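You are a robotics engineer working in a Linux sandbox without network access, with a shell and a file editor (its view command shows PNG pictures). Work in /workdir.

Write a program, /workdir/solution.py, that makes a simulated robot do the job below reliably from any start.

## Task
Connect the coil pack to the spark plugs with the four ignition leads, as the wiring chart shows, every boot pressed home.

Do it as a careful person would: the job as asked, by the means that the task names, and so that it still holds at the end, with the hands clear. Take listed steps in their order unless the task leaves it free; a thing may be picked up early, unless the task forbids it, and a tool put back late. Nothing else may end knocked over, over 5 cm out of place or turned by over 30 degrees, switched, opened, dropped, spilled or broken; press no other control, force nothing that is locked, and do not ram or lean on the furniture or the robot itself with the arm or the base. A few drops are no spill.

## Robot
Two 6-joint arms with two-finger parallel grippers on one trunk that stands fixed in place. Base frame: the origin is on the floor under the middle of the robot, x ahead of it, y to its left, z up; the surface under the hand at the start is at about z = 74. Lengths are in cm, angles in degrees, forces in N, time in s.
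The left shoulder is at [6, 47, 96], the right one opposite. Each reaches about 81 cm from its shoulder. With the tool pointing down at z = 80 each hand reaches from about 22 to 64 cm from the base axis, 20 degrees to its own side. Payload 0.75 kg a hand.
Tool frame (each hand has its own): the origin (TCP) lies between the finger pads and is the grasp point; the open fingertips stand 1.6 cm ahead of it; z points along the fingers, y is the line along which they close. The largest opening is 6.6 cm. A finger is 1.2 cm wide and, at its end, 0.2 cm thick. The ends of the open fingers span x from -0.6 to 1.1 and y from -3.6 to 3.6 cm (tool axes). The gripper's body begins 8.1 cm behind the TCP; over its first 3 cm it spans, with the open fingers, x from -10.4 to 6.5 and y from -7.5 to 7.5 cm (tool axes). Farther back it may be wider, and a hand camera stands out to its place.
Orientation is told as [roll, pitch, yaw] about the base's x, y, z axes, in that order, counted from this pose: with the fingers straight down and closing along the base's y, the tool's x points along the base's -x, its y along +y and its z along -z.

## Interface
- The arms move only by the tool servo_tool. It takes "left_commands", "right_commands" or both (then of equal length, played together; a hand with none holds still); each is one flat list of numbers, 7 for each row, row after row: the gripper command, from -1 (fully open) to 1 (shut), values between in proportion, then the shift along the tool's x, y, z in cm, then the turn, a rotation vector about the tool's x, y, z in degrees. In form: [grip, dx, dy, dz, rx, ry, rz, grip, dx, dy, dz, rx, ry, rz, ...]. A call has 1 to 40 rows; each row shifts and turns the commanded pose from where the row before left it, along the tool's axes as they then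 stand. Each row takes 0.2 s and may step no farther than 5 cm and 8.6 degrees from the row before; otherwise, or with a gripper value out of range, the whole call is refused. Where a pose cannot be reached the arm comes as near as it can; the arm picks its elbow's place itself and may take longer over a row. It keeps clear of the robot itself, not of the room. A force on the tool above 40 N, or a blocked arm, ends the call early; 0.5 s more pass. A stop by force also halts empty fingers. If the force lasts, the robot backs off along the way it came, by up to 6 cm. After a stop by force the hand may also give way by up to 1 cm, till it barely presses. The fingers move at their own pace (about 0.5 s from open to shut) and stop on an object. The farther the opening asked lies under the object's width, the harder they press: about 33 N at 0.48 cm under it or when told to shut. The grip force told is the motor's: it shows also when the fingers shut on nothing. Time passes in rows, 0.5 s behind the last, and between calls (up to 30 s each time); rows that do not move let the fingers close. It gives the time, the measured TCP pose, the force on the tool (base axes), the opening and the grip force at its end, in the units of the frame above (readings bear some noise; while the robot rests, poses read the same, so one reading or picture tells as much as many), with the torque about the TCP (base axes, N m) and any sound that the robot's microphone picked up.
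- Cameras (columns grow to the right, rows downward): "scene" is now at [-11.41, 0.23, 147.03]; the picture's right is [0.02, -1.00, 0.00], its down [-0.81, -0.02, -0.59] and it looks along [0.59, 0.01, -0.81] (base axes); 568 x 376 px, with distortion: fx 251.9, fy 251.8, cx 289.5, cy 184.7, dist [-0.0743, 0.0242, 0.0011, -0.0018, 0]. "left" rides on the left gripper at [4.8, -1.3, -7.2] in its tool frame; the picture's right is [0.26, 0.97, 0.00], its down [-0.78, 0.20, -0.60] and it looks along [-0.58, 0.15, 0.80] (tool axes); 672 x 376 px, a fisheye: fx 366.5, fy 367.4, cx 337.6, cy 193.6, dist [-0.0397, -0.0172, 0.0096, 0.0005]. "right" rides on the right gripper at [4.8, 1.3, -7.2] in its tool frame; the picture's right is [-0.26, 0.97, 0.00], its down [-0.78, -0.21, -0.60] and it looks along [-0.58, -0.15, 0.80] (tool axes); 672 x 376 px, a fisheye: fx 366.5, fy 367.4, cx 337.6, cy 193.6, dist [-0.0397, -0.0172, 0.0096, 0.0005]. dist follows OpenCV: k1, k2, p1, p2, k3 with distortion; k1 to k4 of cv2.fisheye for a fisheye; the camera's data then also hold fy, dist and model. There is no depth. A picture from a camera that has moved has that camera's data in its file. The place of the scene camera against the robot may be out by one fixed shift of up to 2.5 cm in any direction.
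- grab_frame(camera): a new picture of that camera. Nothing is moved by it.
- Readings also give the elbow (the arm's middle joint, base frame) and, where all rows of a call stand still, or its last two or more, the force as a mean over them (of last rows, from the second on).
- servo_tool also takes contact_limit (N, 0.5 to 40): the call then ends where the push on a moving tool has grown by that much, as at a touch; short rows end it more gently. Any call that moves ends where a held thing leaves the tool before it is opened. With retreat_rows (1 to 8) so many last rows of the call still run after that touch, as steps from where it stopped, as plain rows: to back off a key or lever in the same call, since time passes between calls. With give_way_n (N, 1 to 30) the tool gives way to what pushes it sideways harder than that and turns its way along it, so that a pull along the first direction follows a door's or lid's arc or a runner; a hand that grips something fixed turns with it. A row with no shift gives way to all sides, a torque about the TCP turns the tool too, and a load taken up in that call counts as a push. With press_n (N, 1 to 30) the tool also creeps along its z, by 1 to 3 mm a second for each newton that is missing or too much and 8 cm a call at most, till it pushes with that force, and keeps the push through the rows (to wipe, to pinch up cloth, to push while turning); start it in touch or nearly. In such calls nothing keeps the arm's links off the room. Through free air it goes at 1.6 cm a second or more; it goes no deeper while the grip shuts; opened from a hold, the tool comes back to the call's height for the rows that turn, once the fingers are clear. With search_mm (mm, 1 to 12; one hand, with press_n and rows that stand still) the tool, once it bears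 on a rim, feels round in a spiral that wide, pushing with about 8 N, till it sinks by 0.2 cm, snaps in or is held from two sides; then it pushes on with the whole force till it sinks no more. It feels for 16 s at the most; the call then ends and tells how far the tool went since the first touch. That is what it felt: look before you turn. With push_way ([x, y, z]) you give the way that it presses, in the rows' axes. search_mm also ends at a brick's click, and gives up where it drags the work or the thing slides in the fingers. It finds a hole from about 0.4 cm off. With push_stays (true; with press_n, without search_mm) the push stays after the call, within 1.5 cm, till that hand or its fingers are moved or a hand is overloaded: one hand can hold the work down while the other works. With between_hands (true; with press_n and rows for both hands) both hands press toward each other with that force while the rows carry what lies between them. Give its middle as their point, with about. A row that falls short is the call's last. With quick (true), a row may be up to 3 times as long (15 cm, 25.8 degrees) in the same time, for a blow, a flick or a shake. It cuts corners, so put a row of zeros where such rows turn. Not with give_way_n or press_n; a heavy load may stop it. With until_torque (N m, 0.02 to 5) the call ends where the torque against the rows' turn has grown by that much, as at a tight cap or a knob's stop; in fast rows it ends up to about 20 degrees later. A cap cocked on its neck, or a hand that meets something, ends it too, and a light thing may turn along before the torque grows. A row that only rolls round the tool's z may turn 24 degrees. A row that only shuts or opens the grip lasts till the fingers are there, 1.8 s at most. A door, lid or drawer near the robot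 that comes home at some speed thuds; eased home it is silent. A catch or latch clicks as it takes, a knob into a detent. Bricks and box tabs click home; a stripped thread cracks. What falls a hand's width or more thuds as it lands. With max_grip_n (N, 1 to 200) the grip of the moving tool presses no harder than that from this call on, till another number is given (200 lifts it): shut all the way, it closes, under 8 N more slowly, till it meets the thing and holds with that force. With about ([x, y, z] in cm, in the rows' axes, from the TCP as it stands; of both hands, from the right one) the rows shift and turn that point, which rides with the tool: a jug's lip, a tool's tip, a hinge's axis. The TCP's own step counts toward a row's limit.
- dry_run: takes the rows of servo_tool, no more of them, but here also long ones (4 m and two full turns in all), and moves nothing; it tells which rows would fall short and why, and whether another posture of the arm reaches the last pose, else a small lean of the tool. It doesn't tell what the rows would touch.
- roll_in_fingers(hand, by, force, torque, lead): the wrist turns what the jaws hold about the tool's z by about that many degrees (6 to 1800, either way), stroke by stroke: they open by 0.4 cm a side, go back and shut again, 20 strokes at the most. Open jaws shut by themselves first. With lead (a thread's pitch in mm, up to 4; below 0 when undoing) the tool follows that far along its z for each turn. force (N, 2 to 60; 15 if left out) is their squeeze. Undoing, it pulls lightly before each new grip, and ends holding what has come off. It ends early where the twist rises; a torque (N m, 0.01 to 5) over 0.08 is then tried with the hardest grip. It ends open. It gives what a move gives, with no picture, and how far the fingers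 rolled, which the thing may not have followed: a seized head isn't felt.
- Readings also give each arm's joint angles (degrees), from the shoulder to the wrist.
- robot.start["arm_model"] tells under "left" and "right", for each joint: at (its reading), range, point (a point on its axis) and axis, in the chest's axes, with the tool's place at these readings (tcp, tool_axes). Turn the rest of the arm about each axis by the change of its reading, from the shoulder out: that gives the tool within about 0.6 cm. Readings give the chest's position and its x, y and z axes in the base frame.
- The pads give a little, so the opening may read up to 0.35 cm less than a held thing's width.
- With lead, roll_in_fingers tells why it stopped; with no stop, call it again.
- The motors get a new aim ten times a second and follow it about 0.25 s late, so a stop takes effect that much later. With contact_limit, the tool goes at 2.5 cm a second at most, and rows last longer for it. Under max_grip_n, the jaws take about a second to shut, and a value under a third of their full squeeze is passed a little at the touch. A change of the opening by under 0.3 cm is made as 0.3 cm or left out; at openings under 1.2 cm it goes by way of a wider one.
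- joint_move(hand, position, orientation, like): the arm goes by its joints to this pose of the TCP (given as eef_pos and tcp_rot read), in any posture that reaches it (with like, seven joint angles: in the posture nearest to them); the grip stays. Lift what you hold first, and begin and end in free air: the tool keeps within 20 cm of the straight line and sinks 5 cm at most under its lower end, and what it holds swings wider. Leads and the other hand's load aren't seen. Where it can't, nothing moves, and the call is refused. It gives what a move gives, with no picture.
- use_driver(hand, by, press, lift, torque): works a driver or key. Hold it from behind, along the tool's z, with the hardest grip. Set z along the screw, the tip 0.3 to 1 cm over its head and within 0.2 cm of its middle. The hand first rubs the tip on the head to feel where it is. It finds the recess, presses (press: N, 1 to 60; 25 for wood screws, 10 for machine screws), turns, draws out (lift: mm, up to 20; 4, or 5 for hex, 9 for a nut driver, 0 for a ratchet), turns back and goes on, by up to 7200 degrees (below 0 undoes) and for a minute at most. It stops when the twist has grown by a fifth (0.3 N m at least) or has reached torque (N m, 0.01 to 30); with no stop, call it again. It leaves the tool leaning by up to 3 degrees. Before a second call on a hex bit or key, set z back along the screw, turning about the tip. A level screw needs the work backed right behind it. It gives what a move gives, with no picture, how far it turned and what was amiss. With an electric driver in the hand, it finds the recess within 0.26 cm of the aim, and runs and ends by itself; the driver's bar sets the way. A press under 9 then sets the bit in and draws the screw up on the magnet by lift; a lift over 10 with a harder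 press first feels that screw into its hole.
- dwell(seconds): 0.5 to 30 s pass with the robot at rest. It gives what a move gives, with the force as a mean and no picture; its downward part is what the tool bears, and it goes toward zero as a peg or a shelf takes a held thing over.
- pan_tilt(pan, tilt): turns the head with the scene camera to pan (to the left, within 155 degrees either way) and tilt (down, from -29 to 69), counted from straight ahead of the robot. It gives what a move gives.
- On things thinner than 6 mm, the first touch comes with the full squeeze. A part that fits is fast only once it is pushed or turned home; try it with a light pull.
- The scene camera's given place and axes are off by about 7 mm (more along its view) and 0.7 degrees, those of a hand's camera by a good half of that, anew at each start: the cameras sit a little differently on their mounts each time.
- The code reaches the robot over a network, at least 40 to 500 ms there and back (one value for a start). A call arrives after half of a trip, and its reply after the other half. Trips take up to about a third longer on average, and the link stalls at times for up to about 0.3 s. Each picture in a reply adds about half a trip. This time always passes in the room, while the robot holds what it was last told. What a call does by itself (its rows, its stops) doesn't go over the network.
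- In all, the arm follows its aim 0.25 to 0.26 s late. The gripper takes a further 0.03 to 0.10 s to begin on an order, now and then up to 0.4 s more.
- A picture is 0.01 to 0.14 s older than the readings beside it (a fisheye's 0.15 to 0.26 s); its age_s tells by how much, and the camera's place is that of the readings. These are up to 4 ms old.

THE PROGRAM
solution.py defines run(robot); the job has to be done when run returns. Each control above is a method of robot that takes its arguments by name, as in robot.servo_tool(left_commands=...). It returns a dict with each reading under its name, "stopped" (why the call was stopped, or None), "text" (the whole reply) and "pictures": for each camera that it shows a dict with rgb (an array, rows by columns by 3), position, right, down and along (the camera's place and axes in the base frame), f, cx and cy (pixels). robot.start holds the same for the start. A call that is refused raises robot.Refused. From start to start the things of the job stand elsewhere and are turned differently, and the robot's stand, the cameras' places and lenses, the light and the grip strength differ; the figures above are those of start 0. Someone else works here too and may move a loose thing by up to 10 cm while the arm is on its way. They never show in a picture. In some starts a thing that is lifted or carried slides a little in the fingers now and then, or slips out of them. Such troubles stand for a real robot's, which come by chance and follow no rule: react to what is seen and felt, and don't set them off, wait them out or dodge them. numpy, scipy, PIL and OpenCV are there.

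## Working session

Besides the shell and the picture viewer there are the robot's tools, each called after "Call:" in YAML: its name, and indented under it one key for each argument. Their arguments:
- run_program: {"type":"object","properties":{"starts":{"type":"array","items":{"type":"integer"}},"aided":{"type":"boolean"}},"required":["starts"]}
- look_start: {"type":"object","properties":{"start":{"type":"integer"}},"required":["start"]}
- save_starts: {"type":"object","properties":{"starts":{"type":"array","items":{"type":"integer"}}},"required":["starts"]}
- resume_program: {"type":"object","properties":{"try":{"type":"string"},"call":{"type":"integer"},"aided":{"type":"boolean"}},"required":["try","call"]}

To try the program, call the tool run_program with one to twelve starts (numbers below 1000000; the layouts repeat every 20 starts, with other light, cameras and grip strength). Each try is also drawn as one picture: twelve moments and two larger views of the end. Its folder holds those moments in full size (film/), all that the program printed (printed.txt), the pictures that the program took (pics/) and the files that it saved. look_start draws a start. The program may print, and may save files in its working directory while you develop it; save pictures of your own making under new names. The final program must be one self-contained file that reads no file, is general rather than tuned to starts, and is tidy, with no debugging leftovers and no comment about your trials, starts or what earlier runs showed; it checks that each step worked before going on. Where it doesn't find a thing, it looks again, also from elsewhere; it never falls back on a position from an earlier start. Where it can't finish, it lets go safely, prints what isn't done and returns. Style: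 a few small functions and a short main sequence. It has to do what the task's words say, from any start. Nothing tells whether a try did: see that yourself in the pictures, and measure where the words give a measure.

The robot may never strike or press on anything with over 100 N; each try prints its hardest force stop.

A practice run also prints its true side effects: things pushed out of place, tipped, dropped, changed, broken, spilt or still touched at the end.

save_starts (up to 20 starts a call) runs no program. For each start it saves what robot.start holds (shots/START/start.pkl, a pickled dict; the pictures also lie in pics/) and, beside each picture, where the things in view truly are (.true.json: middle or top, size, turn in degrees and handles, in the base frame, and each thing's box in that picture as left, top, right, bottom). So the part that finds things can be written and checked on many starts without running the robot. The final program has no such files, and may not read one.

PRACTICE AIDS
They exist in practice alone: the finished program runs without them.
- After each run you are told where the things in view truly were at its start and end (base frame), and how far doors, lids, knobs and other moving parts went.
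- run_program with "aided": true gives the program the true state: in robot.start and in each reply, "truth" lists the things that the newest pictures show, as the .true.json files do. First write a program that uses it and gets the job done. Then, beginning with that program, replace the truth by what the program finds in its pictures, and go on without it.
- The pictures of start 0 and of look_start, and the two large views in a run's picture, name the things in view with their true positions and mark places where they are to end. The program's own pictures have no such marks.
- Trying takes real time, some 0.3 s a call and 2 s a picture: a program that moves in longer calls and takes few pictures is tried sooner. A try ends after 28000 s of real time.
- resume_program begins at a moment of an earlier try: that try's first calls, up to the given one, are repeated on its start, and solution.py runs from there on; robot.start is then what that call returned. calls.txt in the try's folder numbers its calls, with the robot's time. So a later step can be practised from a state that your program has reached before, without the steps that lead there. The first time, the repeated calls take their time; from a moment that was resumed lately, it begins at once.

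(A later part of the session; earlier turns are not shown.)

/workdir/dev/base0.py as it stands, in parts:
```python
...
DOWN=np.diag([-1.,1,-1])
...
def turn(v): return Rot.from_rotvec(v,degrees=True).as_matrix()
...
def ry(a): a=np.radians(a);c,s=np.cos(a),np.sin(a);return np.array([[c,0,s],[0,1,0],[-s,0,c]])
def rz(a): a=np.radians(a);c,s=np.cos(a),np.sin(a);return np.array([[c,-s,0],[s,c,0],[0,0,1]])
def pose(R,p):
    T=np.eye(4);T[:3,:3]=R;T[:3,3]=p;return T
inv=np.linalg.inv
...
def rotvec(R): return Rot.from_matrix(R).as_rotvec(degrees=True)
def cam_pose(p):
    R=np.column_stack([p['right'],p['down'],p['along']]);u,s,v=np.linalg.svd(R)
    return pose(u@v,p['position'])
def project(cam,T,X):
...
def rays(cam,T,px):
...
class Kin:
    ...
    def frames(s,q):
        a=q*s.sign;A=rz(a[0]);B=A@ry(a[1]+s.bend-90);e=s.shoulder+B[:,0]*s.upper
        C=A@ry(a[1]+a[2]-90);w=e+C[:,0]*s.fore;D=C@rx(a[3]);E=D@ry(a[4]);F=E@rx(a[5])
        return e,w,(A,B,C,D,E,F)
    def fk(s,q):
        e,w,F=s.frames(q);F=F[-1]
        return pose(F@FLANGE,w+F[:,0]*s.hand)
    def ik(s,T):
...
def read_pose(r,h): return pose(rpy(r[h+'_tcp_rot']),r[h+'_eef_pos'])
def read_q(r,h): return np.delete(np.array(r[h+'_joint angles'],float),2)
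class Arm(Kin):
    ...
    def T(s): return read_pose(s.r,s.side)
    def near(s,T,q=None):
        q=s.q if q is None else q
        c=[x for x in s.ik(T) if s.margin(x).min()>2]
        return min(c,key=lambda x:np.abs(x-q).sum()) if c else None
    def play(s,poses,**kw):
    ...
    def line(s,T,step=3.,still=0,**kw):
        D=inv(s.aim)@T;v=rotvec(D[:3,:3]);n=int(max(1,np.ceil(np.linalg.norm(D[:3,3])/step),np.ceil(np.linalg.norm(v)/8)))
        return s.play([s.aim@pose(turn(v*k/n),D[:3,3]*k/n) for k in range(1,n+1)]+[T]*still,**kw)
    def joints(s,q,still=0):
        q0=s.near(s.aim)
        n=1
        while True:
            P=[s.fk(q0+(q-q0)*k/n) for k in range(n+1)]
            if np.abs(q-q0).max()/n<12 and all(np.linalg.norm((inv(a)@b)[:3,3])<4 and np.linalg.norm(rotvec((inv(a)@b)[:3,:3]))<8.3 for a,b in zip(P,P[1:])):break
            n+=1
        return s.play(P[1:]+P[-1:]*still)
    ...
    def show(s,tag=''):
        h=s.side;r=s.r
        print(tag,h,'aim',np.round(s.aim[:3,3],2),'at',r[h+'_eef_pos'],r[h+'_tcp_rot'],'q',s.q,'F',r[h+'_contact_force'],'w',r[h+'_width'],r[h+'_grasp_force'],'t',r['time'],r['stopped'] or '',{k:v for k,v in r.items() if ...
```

View /workdir/tmp/a.png

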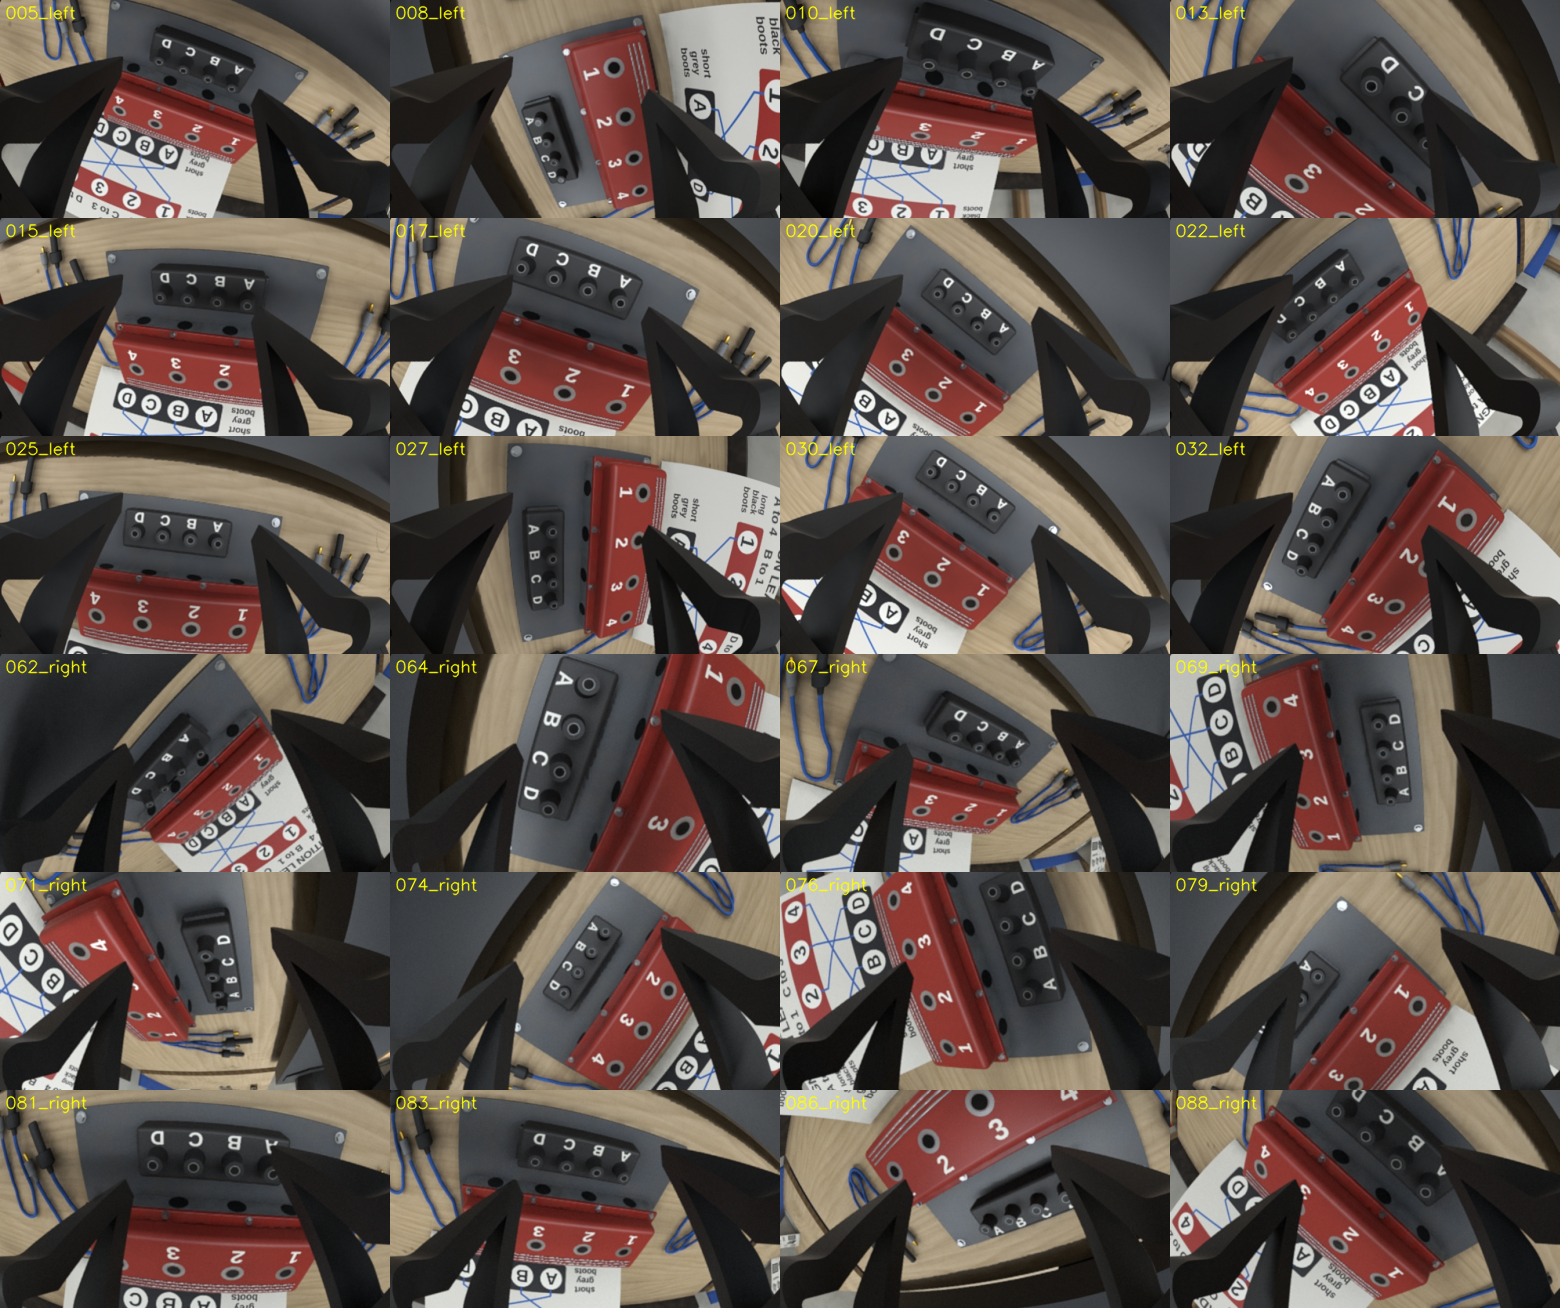

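```bash
cd /workdir; cat > tmp/ba0.py <<'E'
import sys,json;sys.path.insert(0,'dev')
from base0 import *
from scipy.optimize import least_squares
obs={
'011':dict(tD=(300,140),tC=(343,128),tB=(386,118),tA=(429,108),lD=(295,107),lC=(336,96),lB=(378,86),lA=(420,78),w4=(290,264),w3=(357,251),w2=(427,235),w1=(494,219),d4=(279,243),d3=(351,229),d2=(425,212),d1=(495,196),bR=(192,108),bL=(510,31),p4=(275,186),p3=(341,170),p2=(409,154),c4=(241,209),c3=(330,190),c2=(427,166)),
'013':dict(tD=(275,134),tC=(319,122),tB=(364,111),tA=(409,100),lD=(274,108),lC=(315,94),lB=(357,84),lA=(400,74),w4=(262,287),w3=(338,273),w2=(418,255),w1=(494,235),d4=(250,258),d3=(329,241),d2=(412,222),d1=(491,202),bR=(180,117),bL=(493,37),c3=(309,202),c2=(415,177)),
'016':dict(tD=(252,188),tC=(319,171),tB=(392,153),tA=(463,135),lD=(253,144),lC=(314,127),lB=(380,110),lA=(446,95),w2=(462,355),d2=(458,318),d3=(335,342),d4=(227,354),bR=(136,151),bL=(566,40),p4=(235,272),p3=(330,254),p2=(435,231),c3=(310,279),c2=(462,246)),
'020':dict(tD=(206,41),tC=(267,18),w3=(302,244),w2=(422,216),d3=(286,198),d2=(412,167),bR=(107,48),c4=(144,180),c3=(262,142),c2=(414,102),c1=(548,75)),
'023':dict(tD=(374,113),tC=(424,139),tB=(467,163),lD=(390,72),lC=(436,99),w3=(311,249),w2=(385,275),w1=(445,294),d3=(328,230),d2=(407,259),d1=(468,281),p4=(268,118),p3=(351,154),p2=(423,188),p1=(480,215),c4=(215,119),c3=(333,171),c2=(434,216))}
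cams={k:json.load(open(f'runs/003_start0/pics/{k}_right.json')) for k in obs}
G=dict(w=[0,6,10],d=[-2.5,6,10],t=[-14,3.5,6],l=[-16,3.5,4],b=[-20,28,.8],p=[-6,6,2],c=[-6,8,5])
idx={'1':1.5,'2':.5,'3':-.5,'4':-1.5,'A':1.5,'B':.5,'C':-.5,'D':-1.5,'L':.5,'R':-.5}
keys=list(G)
def res(x):
    g=dict(zip(keys,x[:21].reshape(7,3)));E=pose(rz(x[23]),[x[21],x[22],74]);r=[g['w'][0]*100,(g['b'][2]-.8)*100]
    for i,k in enumerate(obs):
        d=x[24+6*i:30+6*i];T=cam_pose(cams[k]);T=pose(turn(d[:3])@T[:3,:3],T[:3,3]+d[3:]);r+=list(d[:3]/3)+list(d[3:]/.7)
        for n,p in obs[k].items():
            X=g[n[0]]*[1,idx[n[1]],1];r+=list(project(cams[k],inv(E)@T,X)-p)
    return np.array(r)
x=np.r_[np.ravel([G[k] for k in keys]),45,0,0,np.zeros(30)]
s=least_squares(res,x,loss='soft_l1');print(np.sqrt(np.mean(s.fun**2)))
print({k:v.round(2).tolist() for k,v in zip(keys,s.x[:21].reshape(7,3))},s.x[21:24]);print(s.x[24:].reshape(-1,6).round(2))
E
python3 tmp/ba0.py
```

```text
0.4640157478075036
{'w': [-0.0, 7.09, 7.42], 'd': [-3.18, 7.07, 7.59], 't': [-12.71, 3.63, 6.27], 'l': [-14.66, 3.64, 4.07], 'b': [-16.6, 31.91, 0.8], 'p': [-6.13, 7.1, 1.95], 'c': [-5.82, 9.5, 4.29]} [ 4.30759539e+01 -5.51155666e-03  2.16915374e-01]
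[[ 2.02  0.54  0.08  0.15 -0.58  0.  ]
 [ 2.98 -0.79 -0.41 -0.11 -0.2   0.36]
 [ 1.5   0.16 -0.42 -0.12 -0.11  0.13]
 [ 2.3  -1.14 -0.4  -0.27  0.32 -0.08]
 [ 1.63  1.32 -1.42  0.37  0.6  -0.07]]
```

```bash
cd /workdir; cat > tmp/ba1.py <<'E'
import sys,json;sys.path.insert(0,'dev')
exec(open('tmp/ba0.py').read())
g=dict(zip(keys,s.x[:21].reshape(7,3)));E0=pose(rz(s.x[23]),[s.x[21],s.x[22],74])
names=[a+b for a in 'wdpc' for b in '1234']+[a+b for a in 'tl' for b in 'ABCD']+['bL','bR']
X={n:g[n[0]]*[1,idx[n[1]],1] for n in names}
HALF=dict(w=1.75,d=1.5,t=.75,l=1.05,b=1.1,p=1.3,c=.55)
RES=40
def axes(n): return (np.array([0,-1,0.]),np.array([0,0,-1.])) if n[0]=='p' else (np.array([0,-1,0.]),np.array([-1,0,0.]))
def rect(img,cam,T,n,k=1.):
    h=HALF[n[0]]*k;t=np.arange(-round(h*RES),round(h*RES)+1)/RES;u,v=axes(n)
    P=X[n]+t[None,:,None]*u+t[:,None,None]*v
    m=project(cam,T,P).astype(np.float32)
    return cv2.remap(img,m[...,0],m[...,1],cv2.INTER_CUBIC)
tkey=lambda n:n if n[0] in 'dl' else n[0]
acc={}
for i,k in enumerate(obs):
    d=s.x[24+6*i:30+6*i];T=cam_pose(cams[k]);T=inv(E0)@pose(turn(d[:3])@T[:3,:3],T[:3,3]+d[3:])
    img=cv2.imread(f'runs/003_start0/pics/{k}_right.png')[...,1].astype(np.float32)
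    for n in obs[k]: acc.setdefault(tkey(n),[]).append(rect(img,cams[k],T,n))
TP={k:np.median(v,0).astype(np.float32) for k,v in acc.items()}
def score(img,cam,T,n,rad):
    u,v=axes(n);nrm=np.cross(v,u);h=HALF[n[0]];dv=T[:3,3]-X[n];dist=np.linalg.norm(dv)
    if dv@nrm/dist<.3:return
    cs=project(cam,T,X[n]+h*np.array([u+v,u-v,v-u,-u-v]));lo=np.floor(cs.min(0)).astype(int);hi=np.ceil(cs.max(0)).astype(int)
    c=project(cam,T,X[n])
    if not(0<c[0]<672 and 0<c[1]<376) or (hi-lo).max()>200:return
    px=np.stack(np.meshgrid(np.arange(lo[0],hi[0]+1),np.arange(lo[1],hi[1]+1)),-1)
    r=rays(cam,T,px);P=dv-r*((dv@nrm)/(r@nrm))[...,None]
    a,b=P@u,P@v;t=TP[tkey(n)];o=(t.shape[0]-1)/2
    tt=cv2.GaussianBlur(t,(0,0),max(.3,.35*dist/366*RES))
    tp=cv2.remap(tt,(a*RES+o).astype(np.float32),(b*RES+o).astype(np.float32),cv2.INTER_LINEAR,borderMode=cv2.BORDER_REPLICATE)
    mask=((np.hypot(a,b)<h) if n[0] not in 'dl' else (np.abs(a)<h)&(np.abs(b)<h)).astype(np.float32)
    if mask.sum()<25:return
    pad=300;win=PAD[lo[1]-rad+pad:hi[1]+rad+1+pad,lo[0]-rad+pad:hi[0]+rad+1+pad]
    m=np.nan_to_num(cv2.matchTemplate(win,tp,cv2.TM_CCOEFF_NORMED,mask=mask),nan=0,posinf=0,neginf=0)
    m[np.abs(m)>1.001]=0
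    return c,m
def peak(m):
    y,x=np.unravel_index(m.argmax(),m.shape)
    if not(0<x<m.shape[1]-1 and 0<y<m.shape[0]-1):return None,0
    w=m[y-1:y+2,x-1:x+2].astype(float)
    gx=(w[1,2]-w[1,0])/2;gy=(w[2,1]-w[0,1])/2;H=np.array([[w[1,2]+w[1,0]-2*w[1,1],(w[2,2]+w[0,0]-w[0,2]-w[2,0])/4],[0,w[2,1]+w[0,1]-2*w[1,1]]]);H[1,0]=H[0,1]
    d=-np.linalg.solve(H-1e-9*np.eye(2),[gx,gy])
    return np.array([x,y])+np.clip(d,-1,1)-(m.shape[0]-1)/2,m[y,x]
def solve(cam,T,ob,sig=(3,.7)):
    f=lambda d:np.r_[(project(cam,pose(turn(d[:3])@T[:3,:3],T[:3,3]+d[3:]),[X[n] for n in ob])-list(ob.values())).ravel(),d[:3]/sig[0],d[3:]/sig[1]]
    d=least_squares(f,np.zeros(6),loss='cauchy',f_scale=1.5).x
    return pose(turn(d[:3])@T[:3,:3],T[:3,3]+d[3:])
def register(cam,T,coarse=True):
    global PAD
    img=cam['rgb'][...,1].astype(np.float32);PAD=cv2.copyMakeBorder(img,300,300,300,300,cv2.BORDER_CONSTANT,value=30)
    if coarse:
        S=[(n,score(img,cam,T,n,55)) for n in names if n[0] in 'wdl'];S=[(n,a) for n,a in S if a]
        if not S:return T,{}
        tot=sum(cv2.dilate(np.clip(a[1]-.5,0,1)**2,np.ones((13,13))) for n,a in S);tot=cv2.GaussianBlur(tot,(0,0),2)
        y,x=np.unravel_index(tot.argmax(),tot.shape);ob={}
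        for n,(c,m) in S:
            w=np.pad(m,12)[y:y+25,x:x+25];p,v=peak(w)
            if v>.65: ob[n]=c+p+[x-55,y-55]
        if len(ob)<3:return T,{}
        T=solve(cam,T,ob)
    for rad in ((6,3) if coarse else (3,)):
        ob={}
        for n in names:
            a=score(img,cam,T,n,rad)
            if a:
                p,v=peak(a[1])
                if v>(.8 if n[0] in 'bc' else .88):ob[n]=a[0]+p
        if len(ob)<4:return T,{}
        T=solve(cam,T,ob,(10,3))
    return T,ob
views=[]
for run,cov in (('004_start0',None),('004_start3',None),('004_start9',None)):
    log=pickle.load(open(f'runs/{run}/log.pkl','rb'));txt=open(f'runs/{run}/printed.txt').read().split('\n')[0]
    c=np.array(txt.split('[')[1].split(']')[0].split(),float)
    pics=[l for l in log if l[0]=='pic' and l[1]!='scene']
    best=None
    for yaw in (-6,-3,0,3,6):
        E=pose(rz(yaw),[c[0]+1.5,c[1],74]);R=[(l,)+register(l[2],inv(E)@cam_pose(l[2])) for l in pics[::6]]
        k=sum(len(r[2]) for r in R)
        if best is None or k>best[0]:best=(k,R)
    Es=[cam_pose(l[2])@inv(T) for l,T,ob in best[1] if len(ob)>8]
    C=np.array([[T[:3,3],cam_pose(l[2])[:3,3]] for l,T,ob in best[1] if len(ob)>8])
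    yaw=np.median([np.degrees(np.arctan2(e[1,0],e[0,0])) for e in Es]);p=np.median(C[:,1]-C[:,0]@rz(yaw).T,0)
    E=pose(rz(yaw),[p[0],p[1],74]);print(run,c,yaw,p)
    for l in pics:
        T,ob=register(l[2],inv(E)@cam_pose(l[2]));views.append(dict(run=run,side=l[1],cam=l[2],r=l[3],T=T,ob=ob,E=E))
    print([len(v['ob']) for v in views if v['run']==run])
from scipy.sparse import lil_matrix
for it in range(3):
    V=[v for v in views if len(v['ob'])>=7]
    free=[n for n in names if n[0] in 'dlbcp']
    def unpack(x):
        Y={}
        for n in names:
            if n[0]=='w':Y[n]=np.array([0,7.0*idx[n[1]],7.5])
            if n[0]=='t':Y[n]=np.array([x[0],x[1]*idx[n[1]]+x[3],x[2]])
        for i,n in enumerate(free):Y[n]=x[4+3*i:7+3*i]
        return Y
    k=4+3*len(free)
    def res(x):
        Y=unpack(x);r=[]
        for i,v in enumerate(V):
            d=x[k+6*i:k+6*i+6];T=v['T'];T=pose(turn(d[:3])@T[:3,:3],T[:3,3]+d[3:])
            r.append((project(v['cam'],T,[Y[n] for n in v['ob']])-list(v['ob'].values())).ravel())
        r.append([(np.mean([Y['d'+j][2] for j in '1234'])-7.5)*0,(Y['bL'][2]+Y['bR'][2]-1.6)*0,100*(np.mean([Y['d'+j][2] for j in '1234'])-7.5)])
        return np.concatenate(r)
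    x0=np.r_[X['tA'][0],3.6,X['tA'][2],0,np.ravel([X[n] for n in free]),np.zeros(6*len(V))]
    m=len(res(x0));J=lil_matrix((m,len(x0)));J[:,:k]=1;o=0
    for i,v in enumerate(V):J[o:o+2*len(v['ob']),k+6*i:k+6*i+6]=1;o+=2*len(v['ob'])
    s=least_squares(res,x0,jac_sparsity=J,loss='soft_l1',f_scale=.3,x_scale='jac',max_nfev=15)
    X.update(unpack(s.x));print('rms',np.sqrt(np.mean(s.fun**2)),np.median(np.abs(s.fun)))
    acc={}
    for i,v in enumerate(V):
        d=s.x[k+6*i:k+6*i+6];T=v['T'];v['T']=pose(turn(d[:3])@T[:3,:3],T[:3,3]+d[3:])
        for n in v['ob']:
            dv=v['T'][:3,3]-X[n];q=np.linalg.norm(dv)**2/abs(dv[0] if n[0]=='p' else dv[2])
            acc.setdefault(tkey(n),[]).append((q,rect(v['cam']['rgb'][...,1].astype(np.float32),v['cam'],v['T'],n)))
    TP={k_:np.median([b for a,b in sorted(v,key=lambda t:t[0])[:25]],0).astype(np.float32) for k_,v in acc.items()}
    for k_ in 'wtbpc':
        t=TP[k_];TP[k_]=(t+t[::-1]+t[:,::-1]+t[::-1,::-1])/4
    for v in views: v['T'],v['ob']=register(v['cam'],v['T'],len(v['ob'])<7)
for n in names:print(n,X[n].round(3),sum(n in v['ob'] for v in views))
pickle.dump((X,TP,views),open('tmp/ba.pkl','wb'))
cv2.imwrite('tmp/a.png',cv2.resize(np.hstack([np.pad(t,((0,142-t.shape[0]),(0,4))) for k,t in sorted(TP.items())]),None,fx=1.2,fy=1.2))
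E
time python3 tmp/ba1.py | tail -40
```

```text
[[ 2.02  0.54  0.08  0.15 -0.58  0.  ]
 [ 2.98 -0.79 -0.41 -0.11 -0.2   0.36]
 [ 1.5   0.16 -0.42 -0.12 -0.11  0.13]
 [ 2.3  -1.14 -0.4  -0.27  0.32 -0.08]
 [ 1.63  1.32 -1.42  0.37  0.6  -0.07]]
004_start0 [39.99106311  1.27442142 82.        ] -0.14213496453878496 [4.31544958e+01 7.36566568e-02 7.40203470e+01]
[20, 18, 16, 10, 19, 19, 19, 21, 21, 22, 17, 17, 19, 18, 21, 16, 18, 17, 13, 19, 12, 21, 16, 15, 20, 16, 16, 19, 23, 10, 16, 21, 11, 16, 18, 13, 18, 19, 20, 18, 18, 19, 18, 19]
004_start3 [43.32628219  2.795727   82.        ] 2.992366766452471 [48.22700717  5.90800581 73.55291212]
[18, 18, 19, 15, 14, 16, 19, 19, 14, 10, 10, 18, 18, 17, 17, 22, 14, 22, 18, 15, 19, 15, 19, 17, 18, 23, 11, 17, 13, 12, 18, 12, 18, 15, 20, 18, 20, 18, 20, 16, 24, 15, 18, 13]
004_start9 [49.74103191 -5.54597766 82.        ] -3.2833380609295446 [53.14889409 -6.51693222 73.44834269]
[17, 11, 8, 15, 17, 15, 11, 15, 18, 13, 10, 9, 17, 18, 11, 14, 16, 9, 15, 18, 14, 12, 21, 12, 23, 21, 15, 22, 23, 21, 22, 16, 15, 13, 18, 16, 12, 19, 16, 12, 20, 17, 9, 19]
rms 0.2758366692305522 0.04570630468322179
rms 0.18719415264463132 0.041343607822341255
rms 0.1840111171205639 0.03835451216843211
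w1 [ 0.  10.5  7.5] 82
w2 [0.  3.5 7.5] 104
w3 [ 0.  -3.5  7.5] 111
w4 [  0.  -10.5   7.5] 88
d1 [-3.013 10.543  7.496] 89
d2 [-3.034  3.528  7.499] 117
d3 [-3.053 -3.485  7.502] 123
d4 [ -3.048 -10.509   7.504] 93
p1 [-5.997 10.505  2.008] 64
p2 [-5.999  3.494  2.018] 90
p3 [-6.005 -3.502  2.021] 99
p4 [ -6.003 -10.499   2.019] 79
c1 [-5.824 14.045  4.602] 18
c2 [-5.855  4.704  4.615] 22
c3 [-5.719 -4.679  4.164] 14
c4 [ -5.883 -13.986   4.734] 15
tA [-12.501   5.398   6.163] 80
tB [-12.501   1.799   6.163] 102
tC [-12.501  -1.8     6.163] 103
tD [-12.501  -5.399   6.163] 93
lA [-14.405   5.422   3.947] 111
lB [-14.408   1.828   3.952] 119
lC [-14.403  -1.778   3.952] 125
lD [-14.404  -5.372   3.954] 117
bL [-16.309  15.795   0.682] 35
bR [-16.296 -15.783   0.65 ] 48[ WARN:0@64.051] global loadsave.cpp:1063 imwrite_ Unsupported depth image for selected encoder is fallbacked to CV_8U.

real	1m4.238s
user	1m7.013s
sys	0m0.536s
```

View /workdir/tmp/a.png

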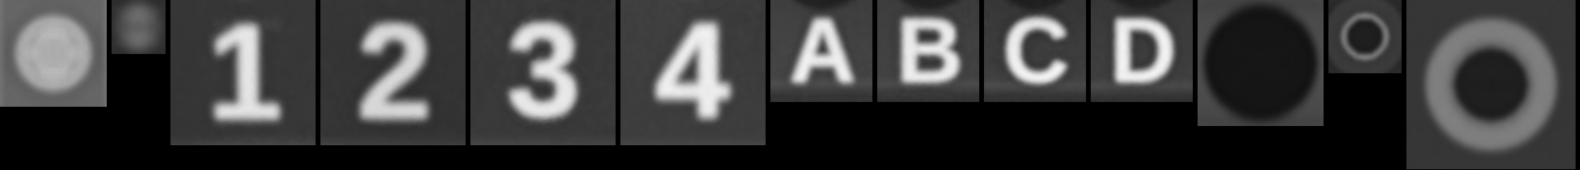

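```bash
cd /workdir; cat > tmp/kin.py <<'E'
import sys,json;sys.path.insert(0,'dev')
from base0 import *
from scipy.optimize import least_squares
np.set_printoptions(linewidth=200,suppress=True,precision=2)
X,TP,views=pickle.load(open('tmp/ba.pkl','rb'))
def grav(k,q):
    e,w,F=k.frames(q);z=F[-1][:,0]
    masses=[(.9,(k.shoulder+e)/2,1),(.7,(e+w)/2,2),(.8,w+z*9,5)]
    ax=[np.array([0,0,1.]),F[0][:,1],F[0][:,1],F[2][:,0],F[3][:,1],z];pt=[k.shoulder,k.shoulder,e,w,w,w]
    return np.array([sum(m*9.81*np.cross((p-pt[j])/100,[0,0,-1])@ax[j] for m,p,l in masses if l>=j) for j in range(6)])*k.sign
for run in ('004_start0','004_start3','004_start9'):
    st=pickle.load(open(f'runs/{run}/log.pkl','rb'))[0][1]
    V=[v for v in views if v['run']==run and len(v['ob'])>=10]
    K={h:Kin(st,h) for h in ('left','right')}
    M={h:inv(read_pose(st,h))@cam_pose(st['pictures'][h]) for h in K}
    for v in V:
        h=v['side'];T=cam_pose(v['cam'])@inv(M[h]);v['q']=min(K[h].ik(T),key=lambda x:np.abs(x-read_q(v['r'],h)).sum());v['g']=grav(K[h],v['q'])
        v['F']=np.array(v['r'][h+'_contact_force'])
    for mode in (0,1,2):
      def res(x,show=False):
        E=pose(rz(x[2]),[x[0],x[1],74+x[3]]);r=[]
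        for v in V:
            p=x[4:28] if v['side']=='left' else x[28:52];k=K[v['side']]
            dq=p[:6]+(mode>0)*p[12:18]*v['g']+(mode>1)*p[18:24]*np.tanh(v['g']/.05)
            T=k.fk(v['q']+dq)@M[v['side']]@pose(turn(p[6:9]),p[9:12])
            D=inv(E@v['T'])@T
            r.append(np.r_[D[:3,3]/.05,rotvec(D[:3,:3])/.1])
        if show:return np.array(r)*[.05,.05,.05,.1,.1,.1]
        pr=np.r_[[3]*6,[.4]*3,[.3]*3,[3]*6,[1]*6]
        return np.r_[np.ravel(r),x[4:28]/pr,x[28:52]/pr,x[3]/.3]
      E=V[0]['E'];s=least_squares(res,np.r_[E[0,3],E[1,3],np.zeros(50)],loss='soft_l1')
      print(run,mode,s.x[:4],'rms',np.sqrt((res(s.x,True)**2).mean(0)).round(3))
      if mode:
        for p in (s.x[4:28],s.x[28:52]):print('     off',p[:6],'mount',p[6:12],'flex',p[12:18],'lash',p[18:24] if mode>1 else '')
print(np.array([v['g'] for v in V])[:4])
E
python3 tmp/kin.py
```

```text
004_start0 0 [43.42  0.22  0.03  0.07] rms [0.04 0.05 0.05 0.08 0.09 0.06]
004_start0 1 [43.45  0.22  0.03  0.06] rms [0.04 0.05 0.04 0.08 0.08 0.06]
     off [ 1.14  0.8  -0.2  -4.31 -0.59  3.64] mount [-0.11  0.18  0.03  0.29 -0.04 -0.  ] flex [ 0.   -0.03 -0.05 -0.34 -0.23  0.  ] lash 
     off [-0.05 -0.03  0.31  0.46 -1.94  0.02] mount [-0.16  0.01  0.03 -0.13 -0.15  0.71] flex [-0.   -0.02 -0.04 -0.14 -0.15  0.  ] lash 
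004_start0 2 [43.45  0.22  0.03  0.06] rms [0.04 0.05 0.04 0.08 0.08 0.06]
     off [ 1.14  0.73 -0.19 -4.31 -0.59  3.64] mount [-0.11  0.18  0.03  0.29 -0.04 -0.  ] flex [-0.   -0.03 -0.05 -0.38 -0.18  0.  ] lash [ 0.    0.08 -0.02  0.01 -0.01  0.  ]
     off [-0.05 -0.02  0.36  0.46 -1.96  0.02] mount [-0.15  0.02  0.03 -0.13 -0.15  0.71] flex [-0.   -0.02 -0.07 -0.11 -0.86 -0.  ] lash [-0.   -0.    0.04 -0.    0.12  0.  ]
004_start3 0 [48.33  4.43 -0.57  0.02] rms [0.05 0.06 0.04 0.12 0.1  0.06]
004_start3 1 [48.36  4.41 -0.57 -0.03] rms [0.05 0.06 0.04 0.1  0.1  0.05]
     off [ 1.2   0.88 -0.84 -1.73 -1.31 -2.71] mount [-0.01  0.45  0.27  0.44 -0.05 -0.27] flex [-0.   -0.04 -0.08 -0.03 -0.01  0.  ] lash 
     off [ 0.45  0.88 -0.2  -3.51  1.1   3.38] mount [-0.21  0.05  0.1  -0.04  0.3  -0.38] flex [ 0.   -0.04 -0.03  0.23 -0.33  0.  ] lash 
004_start3 2 [48.36  4.41 -0.57 -0.03] rms [0.05 0.06 0.04 0.1  0.1  0.05]
     off [ 1.2   0.8  -0.75 -1.73 -1.31 -2.71] mount [-0.01  0.46  0.27  0.44 -0.05 -0.27] flex [-0.   -0.04 -0.08 -0.04  0.04  0.  ] lash [-0.    0.09 -0.08  0.   -0.01  0.  ]
     off [ 0.45  0.79 -0.13 -3.51  1.1   3.38] mount [-0.21  0.05  0.1  -0.04  0.3  -0.38] flex [-0.   -0.04 -0.04  0.31 -0.17  0.  ] lash [-0.    0.09 -0.01 -0.01 -0.03  0.  ]
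004_start9 0 [53.61 -5.48 -0.24  0.01] rms [0.06 0.07 0.07 0.12 0.13 0.07]
004_start9 1 [53.62 -5.47 -0.26  0.03] rms [0.05 0.07 0.06 0.1  0.1  0.07]
     off [-0.11  0.44 -1.18  0.87 -1.56  2.45] mount [-0.32  0.37  0.14  0.17  0.25 -0.03] flex [ 0.   -0.01  0.15 -0.46 -0.22  0.  ] lash 
     off [ 0.91  0.68  2.64 -4.32 -0.41 -1.38] mount [-0.03 -0.67 -0.53  0.26  0.09  0.29] flex [-0.   -0.02 -0.91 -0.54  0.22  0.  ] lash 
004_start9 2 [53.62 -5.46 -0.26  0.04] rms [0.05 0.07 0.06 0.1  0.1  0.07]
     off [-0.11  0.38 -1.03  0.87 -1.55  2.45] mount [-0.32  0.38  0.14  0.17  0.25 -0.03] flex [ 0.   -0.01  0.14 -0.45 -0.45 -0.  ] lash [-0.    0.04 -0.11 -0.    0.04  0.  ]
     off [ 0.91  0.6   2.76 -4.31 -0.38 -1.39] mount [-0.05 -0.66 -0.53  0.26  0.09  0.3 ] flex [ 0.   -0.02 -1.02 -0.78 -0.55 -0.  ] lash [-0.    0.07  0.23  0.05  0.11  0.  ]
[[-0.    8.17  3.48 -0.21  0.11 -0.  ]
 [-0.    7.57  3.44 -0.03  0.19  0.  ]
 [-0.    8.31  3.59  0.12  0.36  0.  ]
 [-0.    7.94  3.4   0.03  0.02  0.  ]]
```

```bash
cd /workdir; cat > tmp/fric.py <<'E'
import sys,json;sys.path.insert(0,'dev')
from base0 import *
exec(open('tmp/kin.py').read().split("X,TP,views")[0]); exec('def grav'+open('tmp/kin.py').read().split("def grav")[1].split('for run')[0])
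for run in ('004_start0','004_start3','004_start9'):
    log=pickle.load(open(f'runs/{run}/log.pkl','rb'));st=log[0][1]
    for h in ('left','right'):
        k=Kin(st,h);L=[l for l in log if l[0]=='servo' and l[1]==h];D=[];prev=None
        for l in L:
            q=read_q(l[3],h);qa=min(k.ik(l[2]),key=lambda x:np.abs(x-q).sum());qr=min(k.ik(read_pose(l[3],h)),key=lambda x:np.abs(x-q).sum())
            if prev is not None:D.append((qr-qa,qa-prev,grav(k,q),q))
            prev=qa
        D=np.array(D);out=[]
        for j in range(6):
            ok=np.abs(D[:,1,j])>2;e=D[ok,0,j];s=np.sign(D[ok,1,j]);g=D[ok,2,j]
            out.append('j%d +:%5.2f(%.2f) -:%5.2f(%.2f)'%(j+1,e[s>0].mean(),e[s>0].std(),e[s<0].mean(),e[s<0].std()))
        print(run[4:],h[0],' '.join(out))
        if run=='004_start0' and h=='right':
            for d in D[:14]:print('   err',d[0],'mv',d[1].round(0),'g',d[2][1:5])
E
python3 tmp/fric.py
```

```text
start0 l j1 +:-0.22(0.18) -: 0.12(0.17) j2 +:-0.20(0.24) -: 0.81(0.42) j3 +:-0.54(0.25) -: 0.11(0.57) j4 +:-0.23(0.07) -:-0.01(0.33) j5 +: 0.21(0.16) -: 0.33(0.32) j6 +:-0.36(0.16) -: 0.27(0.13)
start0 r j1 +:-0.18(0.11) -: 0.12(0.21) j2 +:-0.05(0.33) -: 0.90(0.45) j3 +:-0.35(0.26) -: 0.12(0.69) j4 +:-0.70(0.15) -:-0.39(0.27) j5 +: 0.08(0.39) -: 0.32(0.50) j6 +:-0.26(0.17) -: 0.26(0.25)
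   err [ 0.13 -0.62  1.57 -0.77 -0.19 -0.18] mv [ 66.  61. -51. -28. -20. 102.] g [7.85 3.44 0.31 0.08]
   err [-0.27  1.1  -0.39 -0.42  0.34 -0.11] mv [-30.  -6.  16.  43. -14. -18.] g [ 7.44  3.33 -0.14  0.15]
   err [ 0.29  0.4  -0.2  -0.61  0.01  0.73] mv [  -2.  -30.   36.   -0.   -5. -110.] g [ 4.64  3.18 -0.12  0.14]
   err [-0.28 -0.13 -0.04 -0.24  0.39  0.46] mv [  7.  23. -42. -26.  42. -27.] g [ 6.78  3.23  0.13 -0.13]
   err [ 0.18  0.63 -0.25 -0.86 -0.12  0.3 ] mv [-11. -21.  45.  16. -49. -11.] g [ 4.74  3.06 -0.03  0.18]
   err [ 0.46 -0.43  0.34 -0.9   0.07 -0.17] mv [ -5.  19. -46.  28.  35. 125.] g [ 6.82  3.48 -0.37  0.07]
   err [-0.2   0.39 -0.59 -0.47  0.33 -0.17] mv [ 28.  32. -39. -62.  35. -93.] g [ 8.53  3.12  0.31 -0.22]
   err [ 0.26  1.45 -0.7  -0.61  0.36 -0.31] mv [-19. -21.  26.  56. -45.  91.] g [ 7.92  3.6  -0.3   0.19]
   err [-0.3  -0.02 -0.27 -0.39  0.41  0.08] mv [  8.   2.   8. -26.  15. -36.] g [ 7.62  3.24 -0.01 -0.07]
   err [-0.23  1.1  -0.55 -0.87  0.53  0.44] mv [  2. -19.  22.   1. -16. -12.] g [ 6.31  3.34 -0.02  0.08]
   err [ 0.06 -0.2   0.29 -0.12  0.09  0.13] mv [ -14.    6.   -4.   -8.  -14. -136.] g [6.87 3.45 0.05 0.22]
   err [-0.19  0.26 -0.46 -0.6   0.3  -0.64] mv [ 20.  33. -54. -14.  57. 122.] g [ 8.63  3.15  0.22 -0.21]
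   err [ 0.33  1.62 -0.73 -0.83  0.22 -0.29] mv [-16. -18.  20.  42. -24.  59.] g [ 8.07  3.42 -0.27  0.03]
   err [-0.26  0.43 -0.26 -0.35  0.15  0.43] mv [   2.  -42.   68.  -43.  -40. -128.] g [4.22 3.3  0.16 0.19]
start3 l j1 +:-0.21(0.07) -: 0.26(0.13) j2 +: 0.13(0.53) -: 1.18(0.49) j3 +:-0.39(0.28) -: 0.04(0.96) j4 +:-0.56(0.15) -:-0.32(0.28) j5 +: 0.12(0.55) -: 0.16(0.13) j6 +:-0.12(0.17) -: 0.33(0.21)
start3 r j1 +:-0.14(0.16) -: 0.27(0.20) j2 +:-0.18(0.30) -: 0.86(0.36) j3 +:-0.48(0.22) -: 0.13(0.45) j4 +:-0.16(0.29) -:-0.30(0.16) j5 +: 0.14(0.23) -: 0.28(0.28) j6 +:-0.23(0.17) -: 0.29(0.33)
start9 l j1 +:-0.08(0.16) -: 0.22(0.13) j2 +:-0.14(0.29) -: 1.02(0.53) j3 +:-0.40(0.50) -: 0.17(0.54) j4 +:-0.33(0.24) -: 0.05(0.35) j5 +: 0.06(0.48) -: 0.08(0.25) j6 +:-0.38(0.29) -: 0.33(0.10)
start9 r j1 +:-0.13(0.09) -: 0.10(0.11) j2 +: 0.49(0.70) -: 1.20(0.66) j3 +:-0.80(0.70) -:-1.21(1.22) j4 +:-0.13(0.13) -: 0.13(0.22) j5 +: 0.61(0.48) -: 0.79(0.75) j6 +: 0.02(0.25) -: 0.30(0.12)
```

View /workdir/runs/004_start0/film.png

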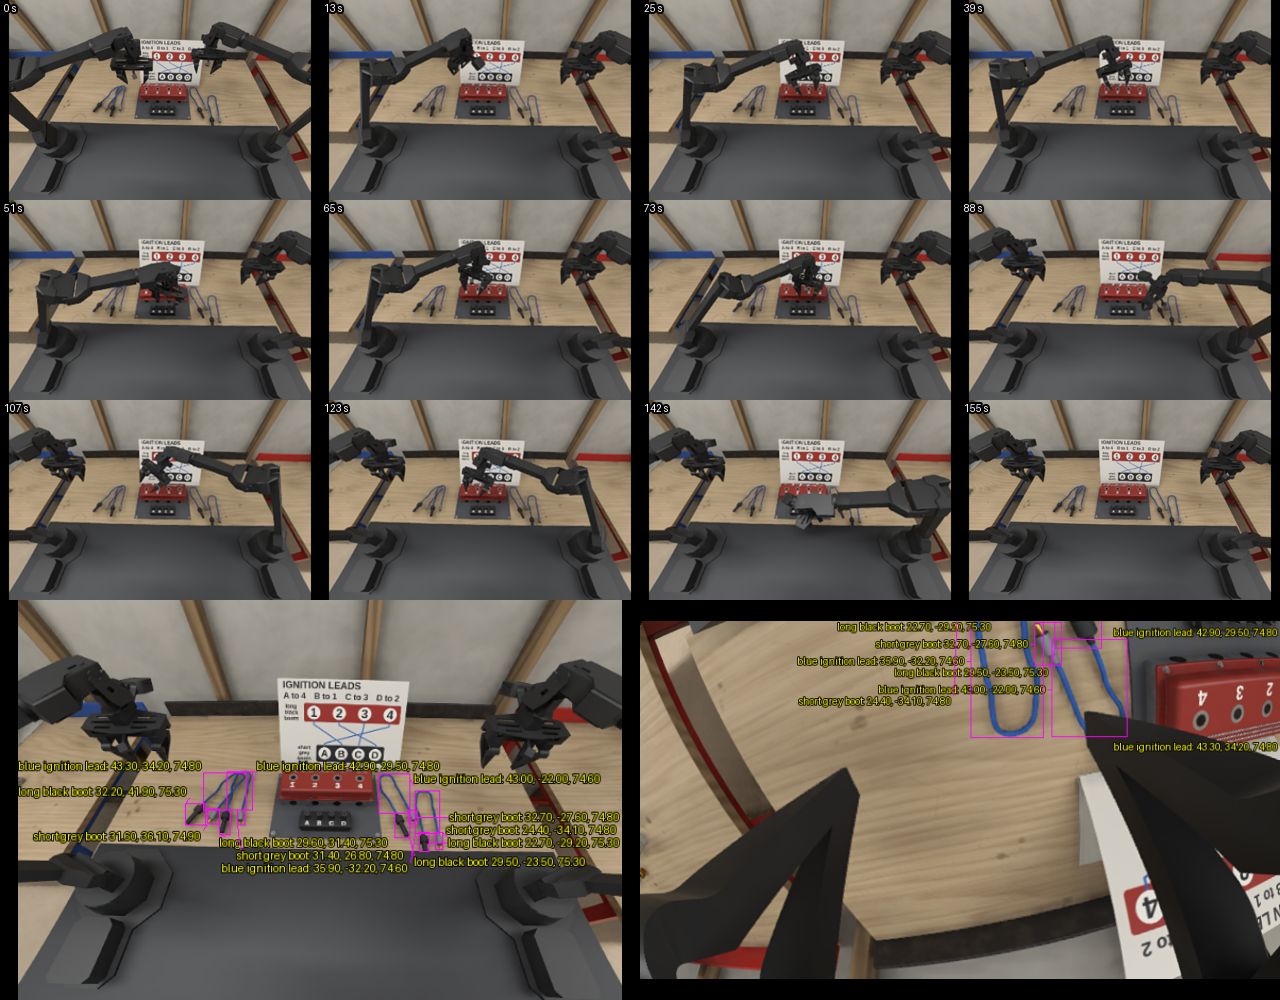

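```bash
cd /workdir; cat > tmp/glyph.py <<'E'
import pickle,numpy as np,cv2
from scipy.optimize import least_squares
from scipy.special import erf
X,TP,views=pickle.load(open('tmp/ba.pkl','rb'))
G={'d1':[[(-.5,.45),(.05,.8),(.05,-.8)],[(-.5,-.85),(.55,-.85)]],
'd2':[[(-.4,.5),(-.2,.8),(.3,.8),(.45,.4),(-.45,-.55),(-.45,-.85),(.55,-.85)]],
'd3':[[(-.45,.55),(0,.85),(.4,.55),(0,.05),(.5,-.35),(.3,-.8),(-.2,-.8),(-.5,-.5)]],
'd4':[[(.3,-.85),(.3,.85),(-.6,-.4),(.6,-.4)]],
'lA':[[(-.5,-.55),(0,.6),(.5,-.55)],[(-.35,-.2),(.35,-.2)]],
'lB':[[(.2,.03),(.4,.35),(.2,.55),(-.45,.55),(-.45,-.55),(.25,-.55),(.45,-.25),(.2,.03),(-.45,.03)]],
'lC':[[(.45,.35),(.1,.57),(-.3,.45),(-.47,0),(-.3,-.45),(.1,-.57),(.5,-.3)]],
'lD':[[(.47,0),(.3,.4),(0,.55),(-.45,.55),(-.45,-.55),(0,-.55),(.3,-.4),(.47,0)]]}
out=[]
for n,S in G.items():
    t=TP[n];o=(t.shape[0]-1)/2;a,b=np.meshgrid((np.arange(t.shape[0])-o)/40,-(np.arange(t.shape[0])-o)/40)
    P=np.stack([a,b],-1);m=np.abs(b)<(1.3 if n[0]=='d' else .85)
    w=.36 if n[0]=='d' else .25
    def rend(x):
        pts=x[2:].reshape(-1,2);D=np.full(a.shape,9.);i=0
        for s in S:
            p=pts[i:i+len(s)];i+=len(s)
            for u,v in zip(p,p[1:]):
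                k=np.clip((P-u)@(v-u)/((v-u)@(v-u)),0,1);D=np.minimum(D,np.linalg.norm(P-u-k[...,None]*(v-u),axis=-1))
        return x[0]+x[1]*.5*(1+erf((w/2-D)/.075))
    x0=np.r_[50,170,np.concatenate(S).ravel()]
    s=least_squares(lambda x:np.r_[(rend(x)-t)[m],(x-x0)[2:]*30],x0)
    ix={'1':1.5,'2':.5,'3':-.5,'4':-1.5,'A':1.5,'B':.5,'C':-.5,'D':-1.5}[n[1]]
    org=np.array([-3.0,7*ix]) if n[0]=='d' else np.array([-14.4,3.6*ix])
    pts=s.x[2:].reshape(-1,2)+[-(X[n][1]-org[1]),X[n][0]-org[0]];i=0;L=[]
    for q in S:L.append([int(round(v*100)) for v in pts[i:i+len(q)].ravel()]);i+=len(q)
    print(f'    "{n[1]}": {L},  ',round(np.corrcoef(rend(s.x)[m],t[m])[0,1],3))
    out.append(np.pad(np.vstack([t,rend(s.x)]),((0,250-2*t.shape[0]),(0,3))))
for k in 'wtpb':
    t=TP[k];o=t.shape[0]//2;print(k,t[o,o:].astype(int).tolist())
cv2.imwrite('tmp/a.png',np.hstack(out).astype(np.uint8))
E
python3 tmp/glyph.py
cat > dev/exp2.py <<'E'
def run(robot):
    log=[('start',robot.start)]
    a=Arm(robot,'right',log);l=Arm(robot,'left',log);l.line(pose(DOWN,[28,38,106]))
    T=pose(rz(35)@ry(-45)@DOWN,[32,-5,90])
    q=a.near(T);a.joints(q,still=2);a.show()
    def rd(): return a.near(a.T)
    for j in range(6):
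        out=[]
        seq=np.r_[np.arange(1,9),np.arange(7,-9,-1),np.arange(-7,1)]*(.2 if j in(1,2) else .1)
        if j>2: seq=seq[1::2]*1.5
        for d in seq:
            x=q.copy();x[j]+=d;a.play([a.fk(x)]);out.append((d,(rd()-q)[j]))
        print('j',j+1,' '.join('%.1f:%.2f'%o for o in out))
    r0=rd();robot.dwell(seconds=5);a.play([a.aim]);print('creep',rd()-r0)
    a.play([a.aim@pose(np.eye(3),[0,0,k]) for k in(-3,-6)]);
    a.line(pose(a.aim[:3,:3],[70,0,125]));a.show('far')
E
cat dev/base0.py dev/exp2.py > solution.py
```

```text
    "1": [[-46, 59, 8, 86, 5, -81], [-46, -82, 55, -82]],   0.981
    "2": [[-48, 54, -23, 83, 37, 76, 47, 27, -45, -61, -54, -82, 52, -83]],   0.986
    "3": [[-50, 61, 14, 89, 51, 40, -4, 0, 48, -23, 42, -74, -18, -85, -52, -56]],   0.973
    "4": [[33, -85, 29, 92, -66, -41, 61, -45]],   0.974
    "A": [[-49, -56, 0, 63, 50, -56], [-37, -21, 38, -20]],   0.974
    "B": [[26, 0, 42, 39, 19, 55, -43, 55, -43, -55, 32, -53, 51, -28, 28, 4, -46, 3]],   0.984
    "C": [[47, 39, 12, 60, -34, 48, -50, 0, -32, -48, 17, -58, 49, -35]],   0.983
    "D": [[41, -34, 43, 32, 14, 54, -43, 55, -43, -55, 19, -52, 48, -18, 49, 17]],   0.987
w [28, 28, 29, 29, 30, 30, 30, 30, 30, 30, 30, 30, 30, 30, 30, 29, 29, 29, 29, 29, 30, 30, 30, 29, 28, 28, 29, 32, 37, 47, 57, 68, 80, 90, 100, 107, 112, 117, 121, 123, 125, 126, 126, 127, 127, 127, 127, 126, 126, 124, 121, 117, 112, 104, 95, 85, 74, 65, 59, 57, 54, 53, 53, 53, 53, 53, 54, 54, 54, 54, 54]
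t [30, 31, 31, 30, 30, 31, 30, 30, 29, 28, 28, 27, 31, 39, 57, 80, 102, 112, 114, 106, 90, 71, 61, 56, 55, 56, 57, 57, 57, 58, 59]
p [22, 22, 21, 20, 21, 21, 21, 21, 21, 21, 22, 22, 21, 21, 21, 21, 20, 20, 21, 21, 21, 21, 20, 20, 20, 21, 21, 21, 21, 20, 20, 20, 20, 21, 21, 21, 21, 20, 20, 19, 19, 19, 19, 21, 24, 28, 35, 45, 53, 61, 67, 72, 76]
b [169, 170, 172, 173, 173, 173, 172, 171, 171, 173, 172, 175, 177, 176, 178, 180, 177, 177, 177, 174, 172, 174, 176, 176, 174, 172, 169, 165, 161, 156, 148, 137, 125, 116, 107, 99, 94, 93, 91, 92, 94, 96, 103, 108, 108]
```

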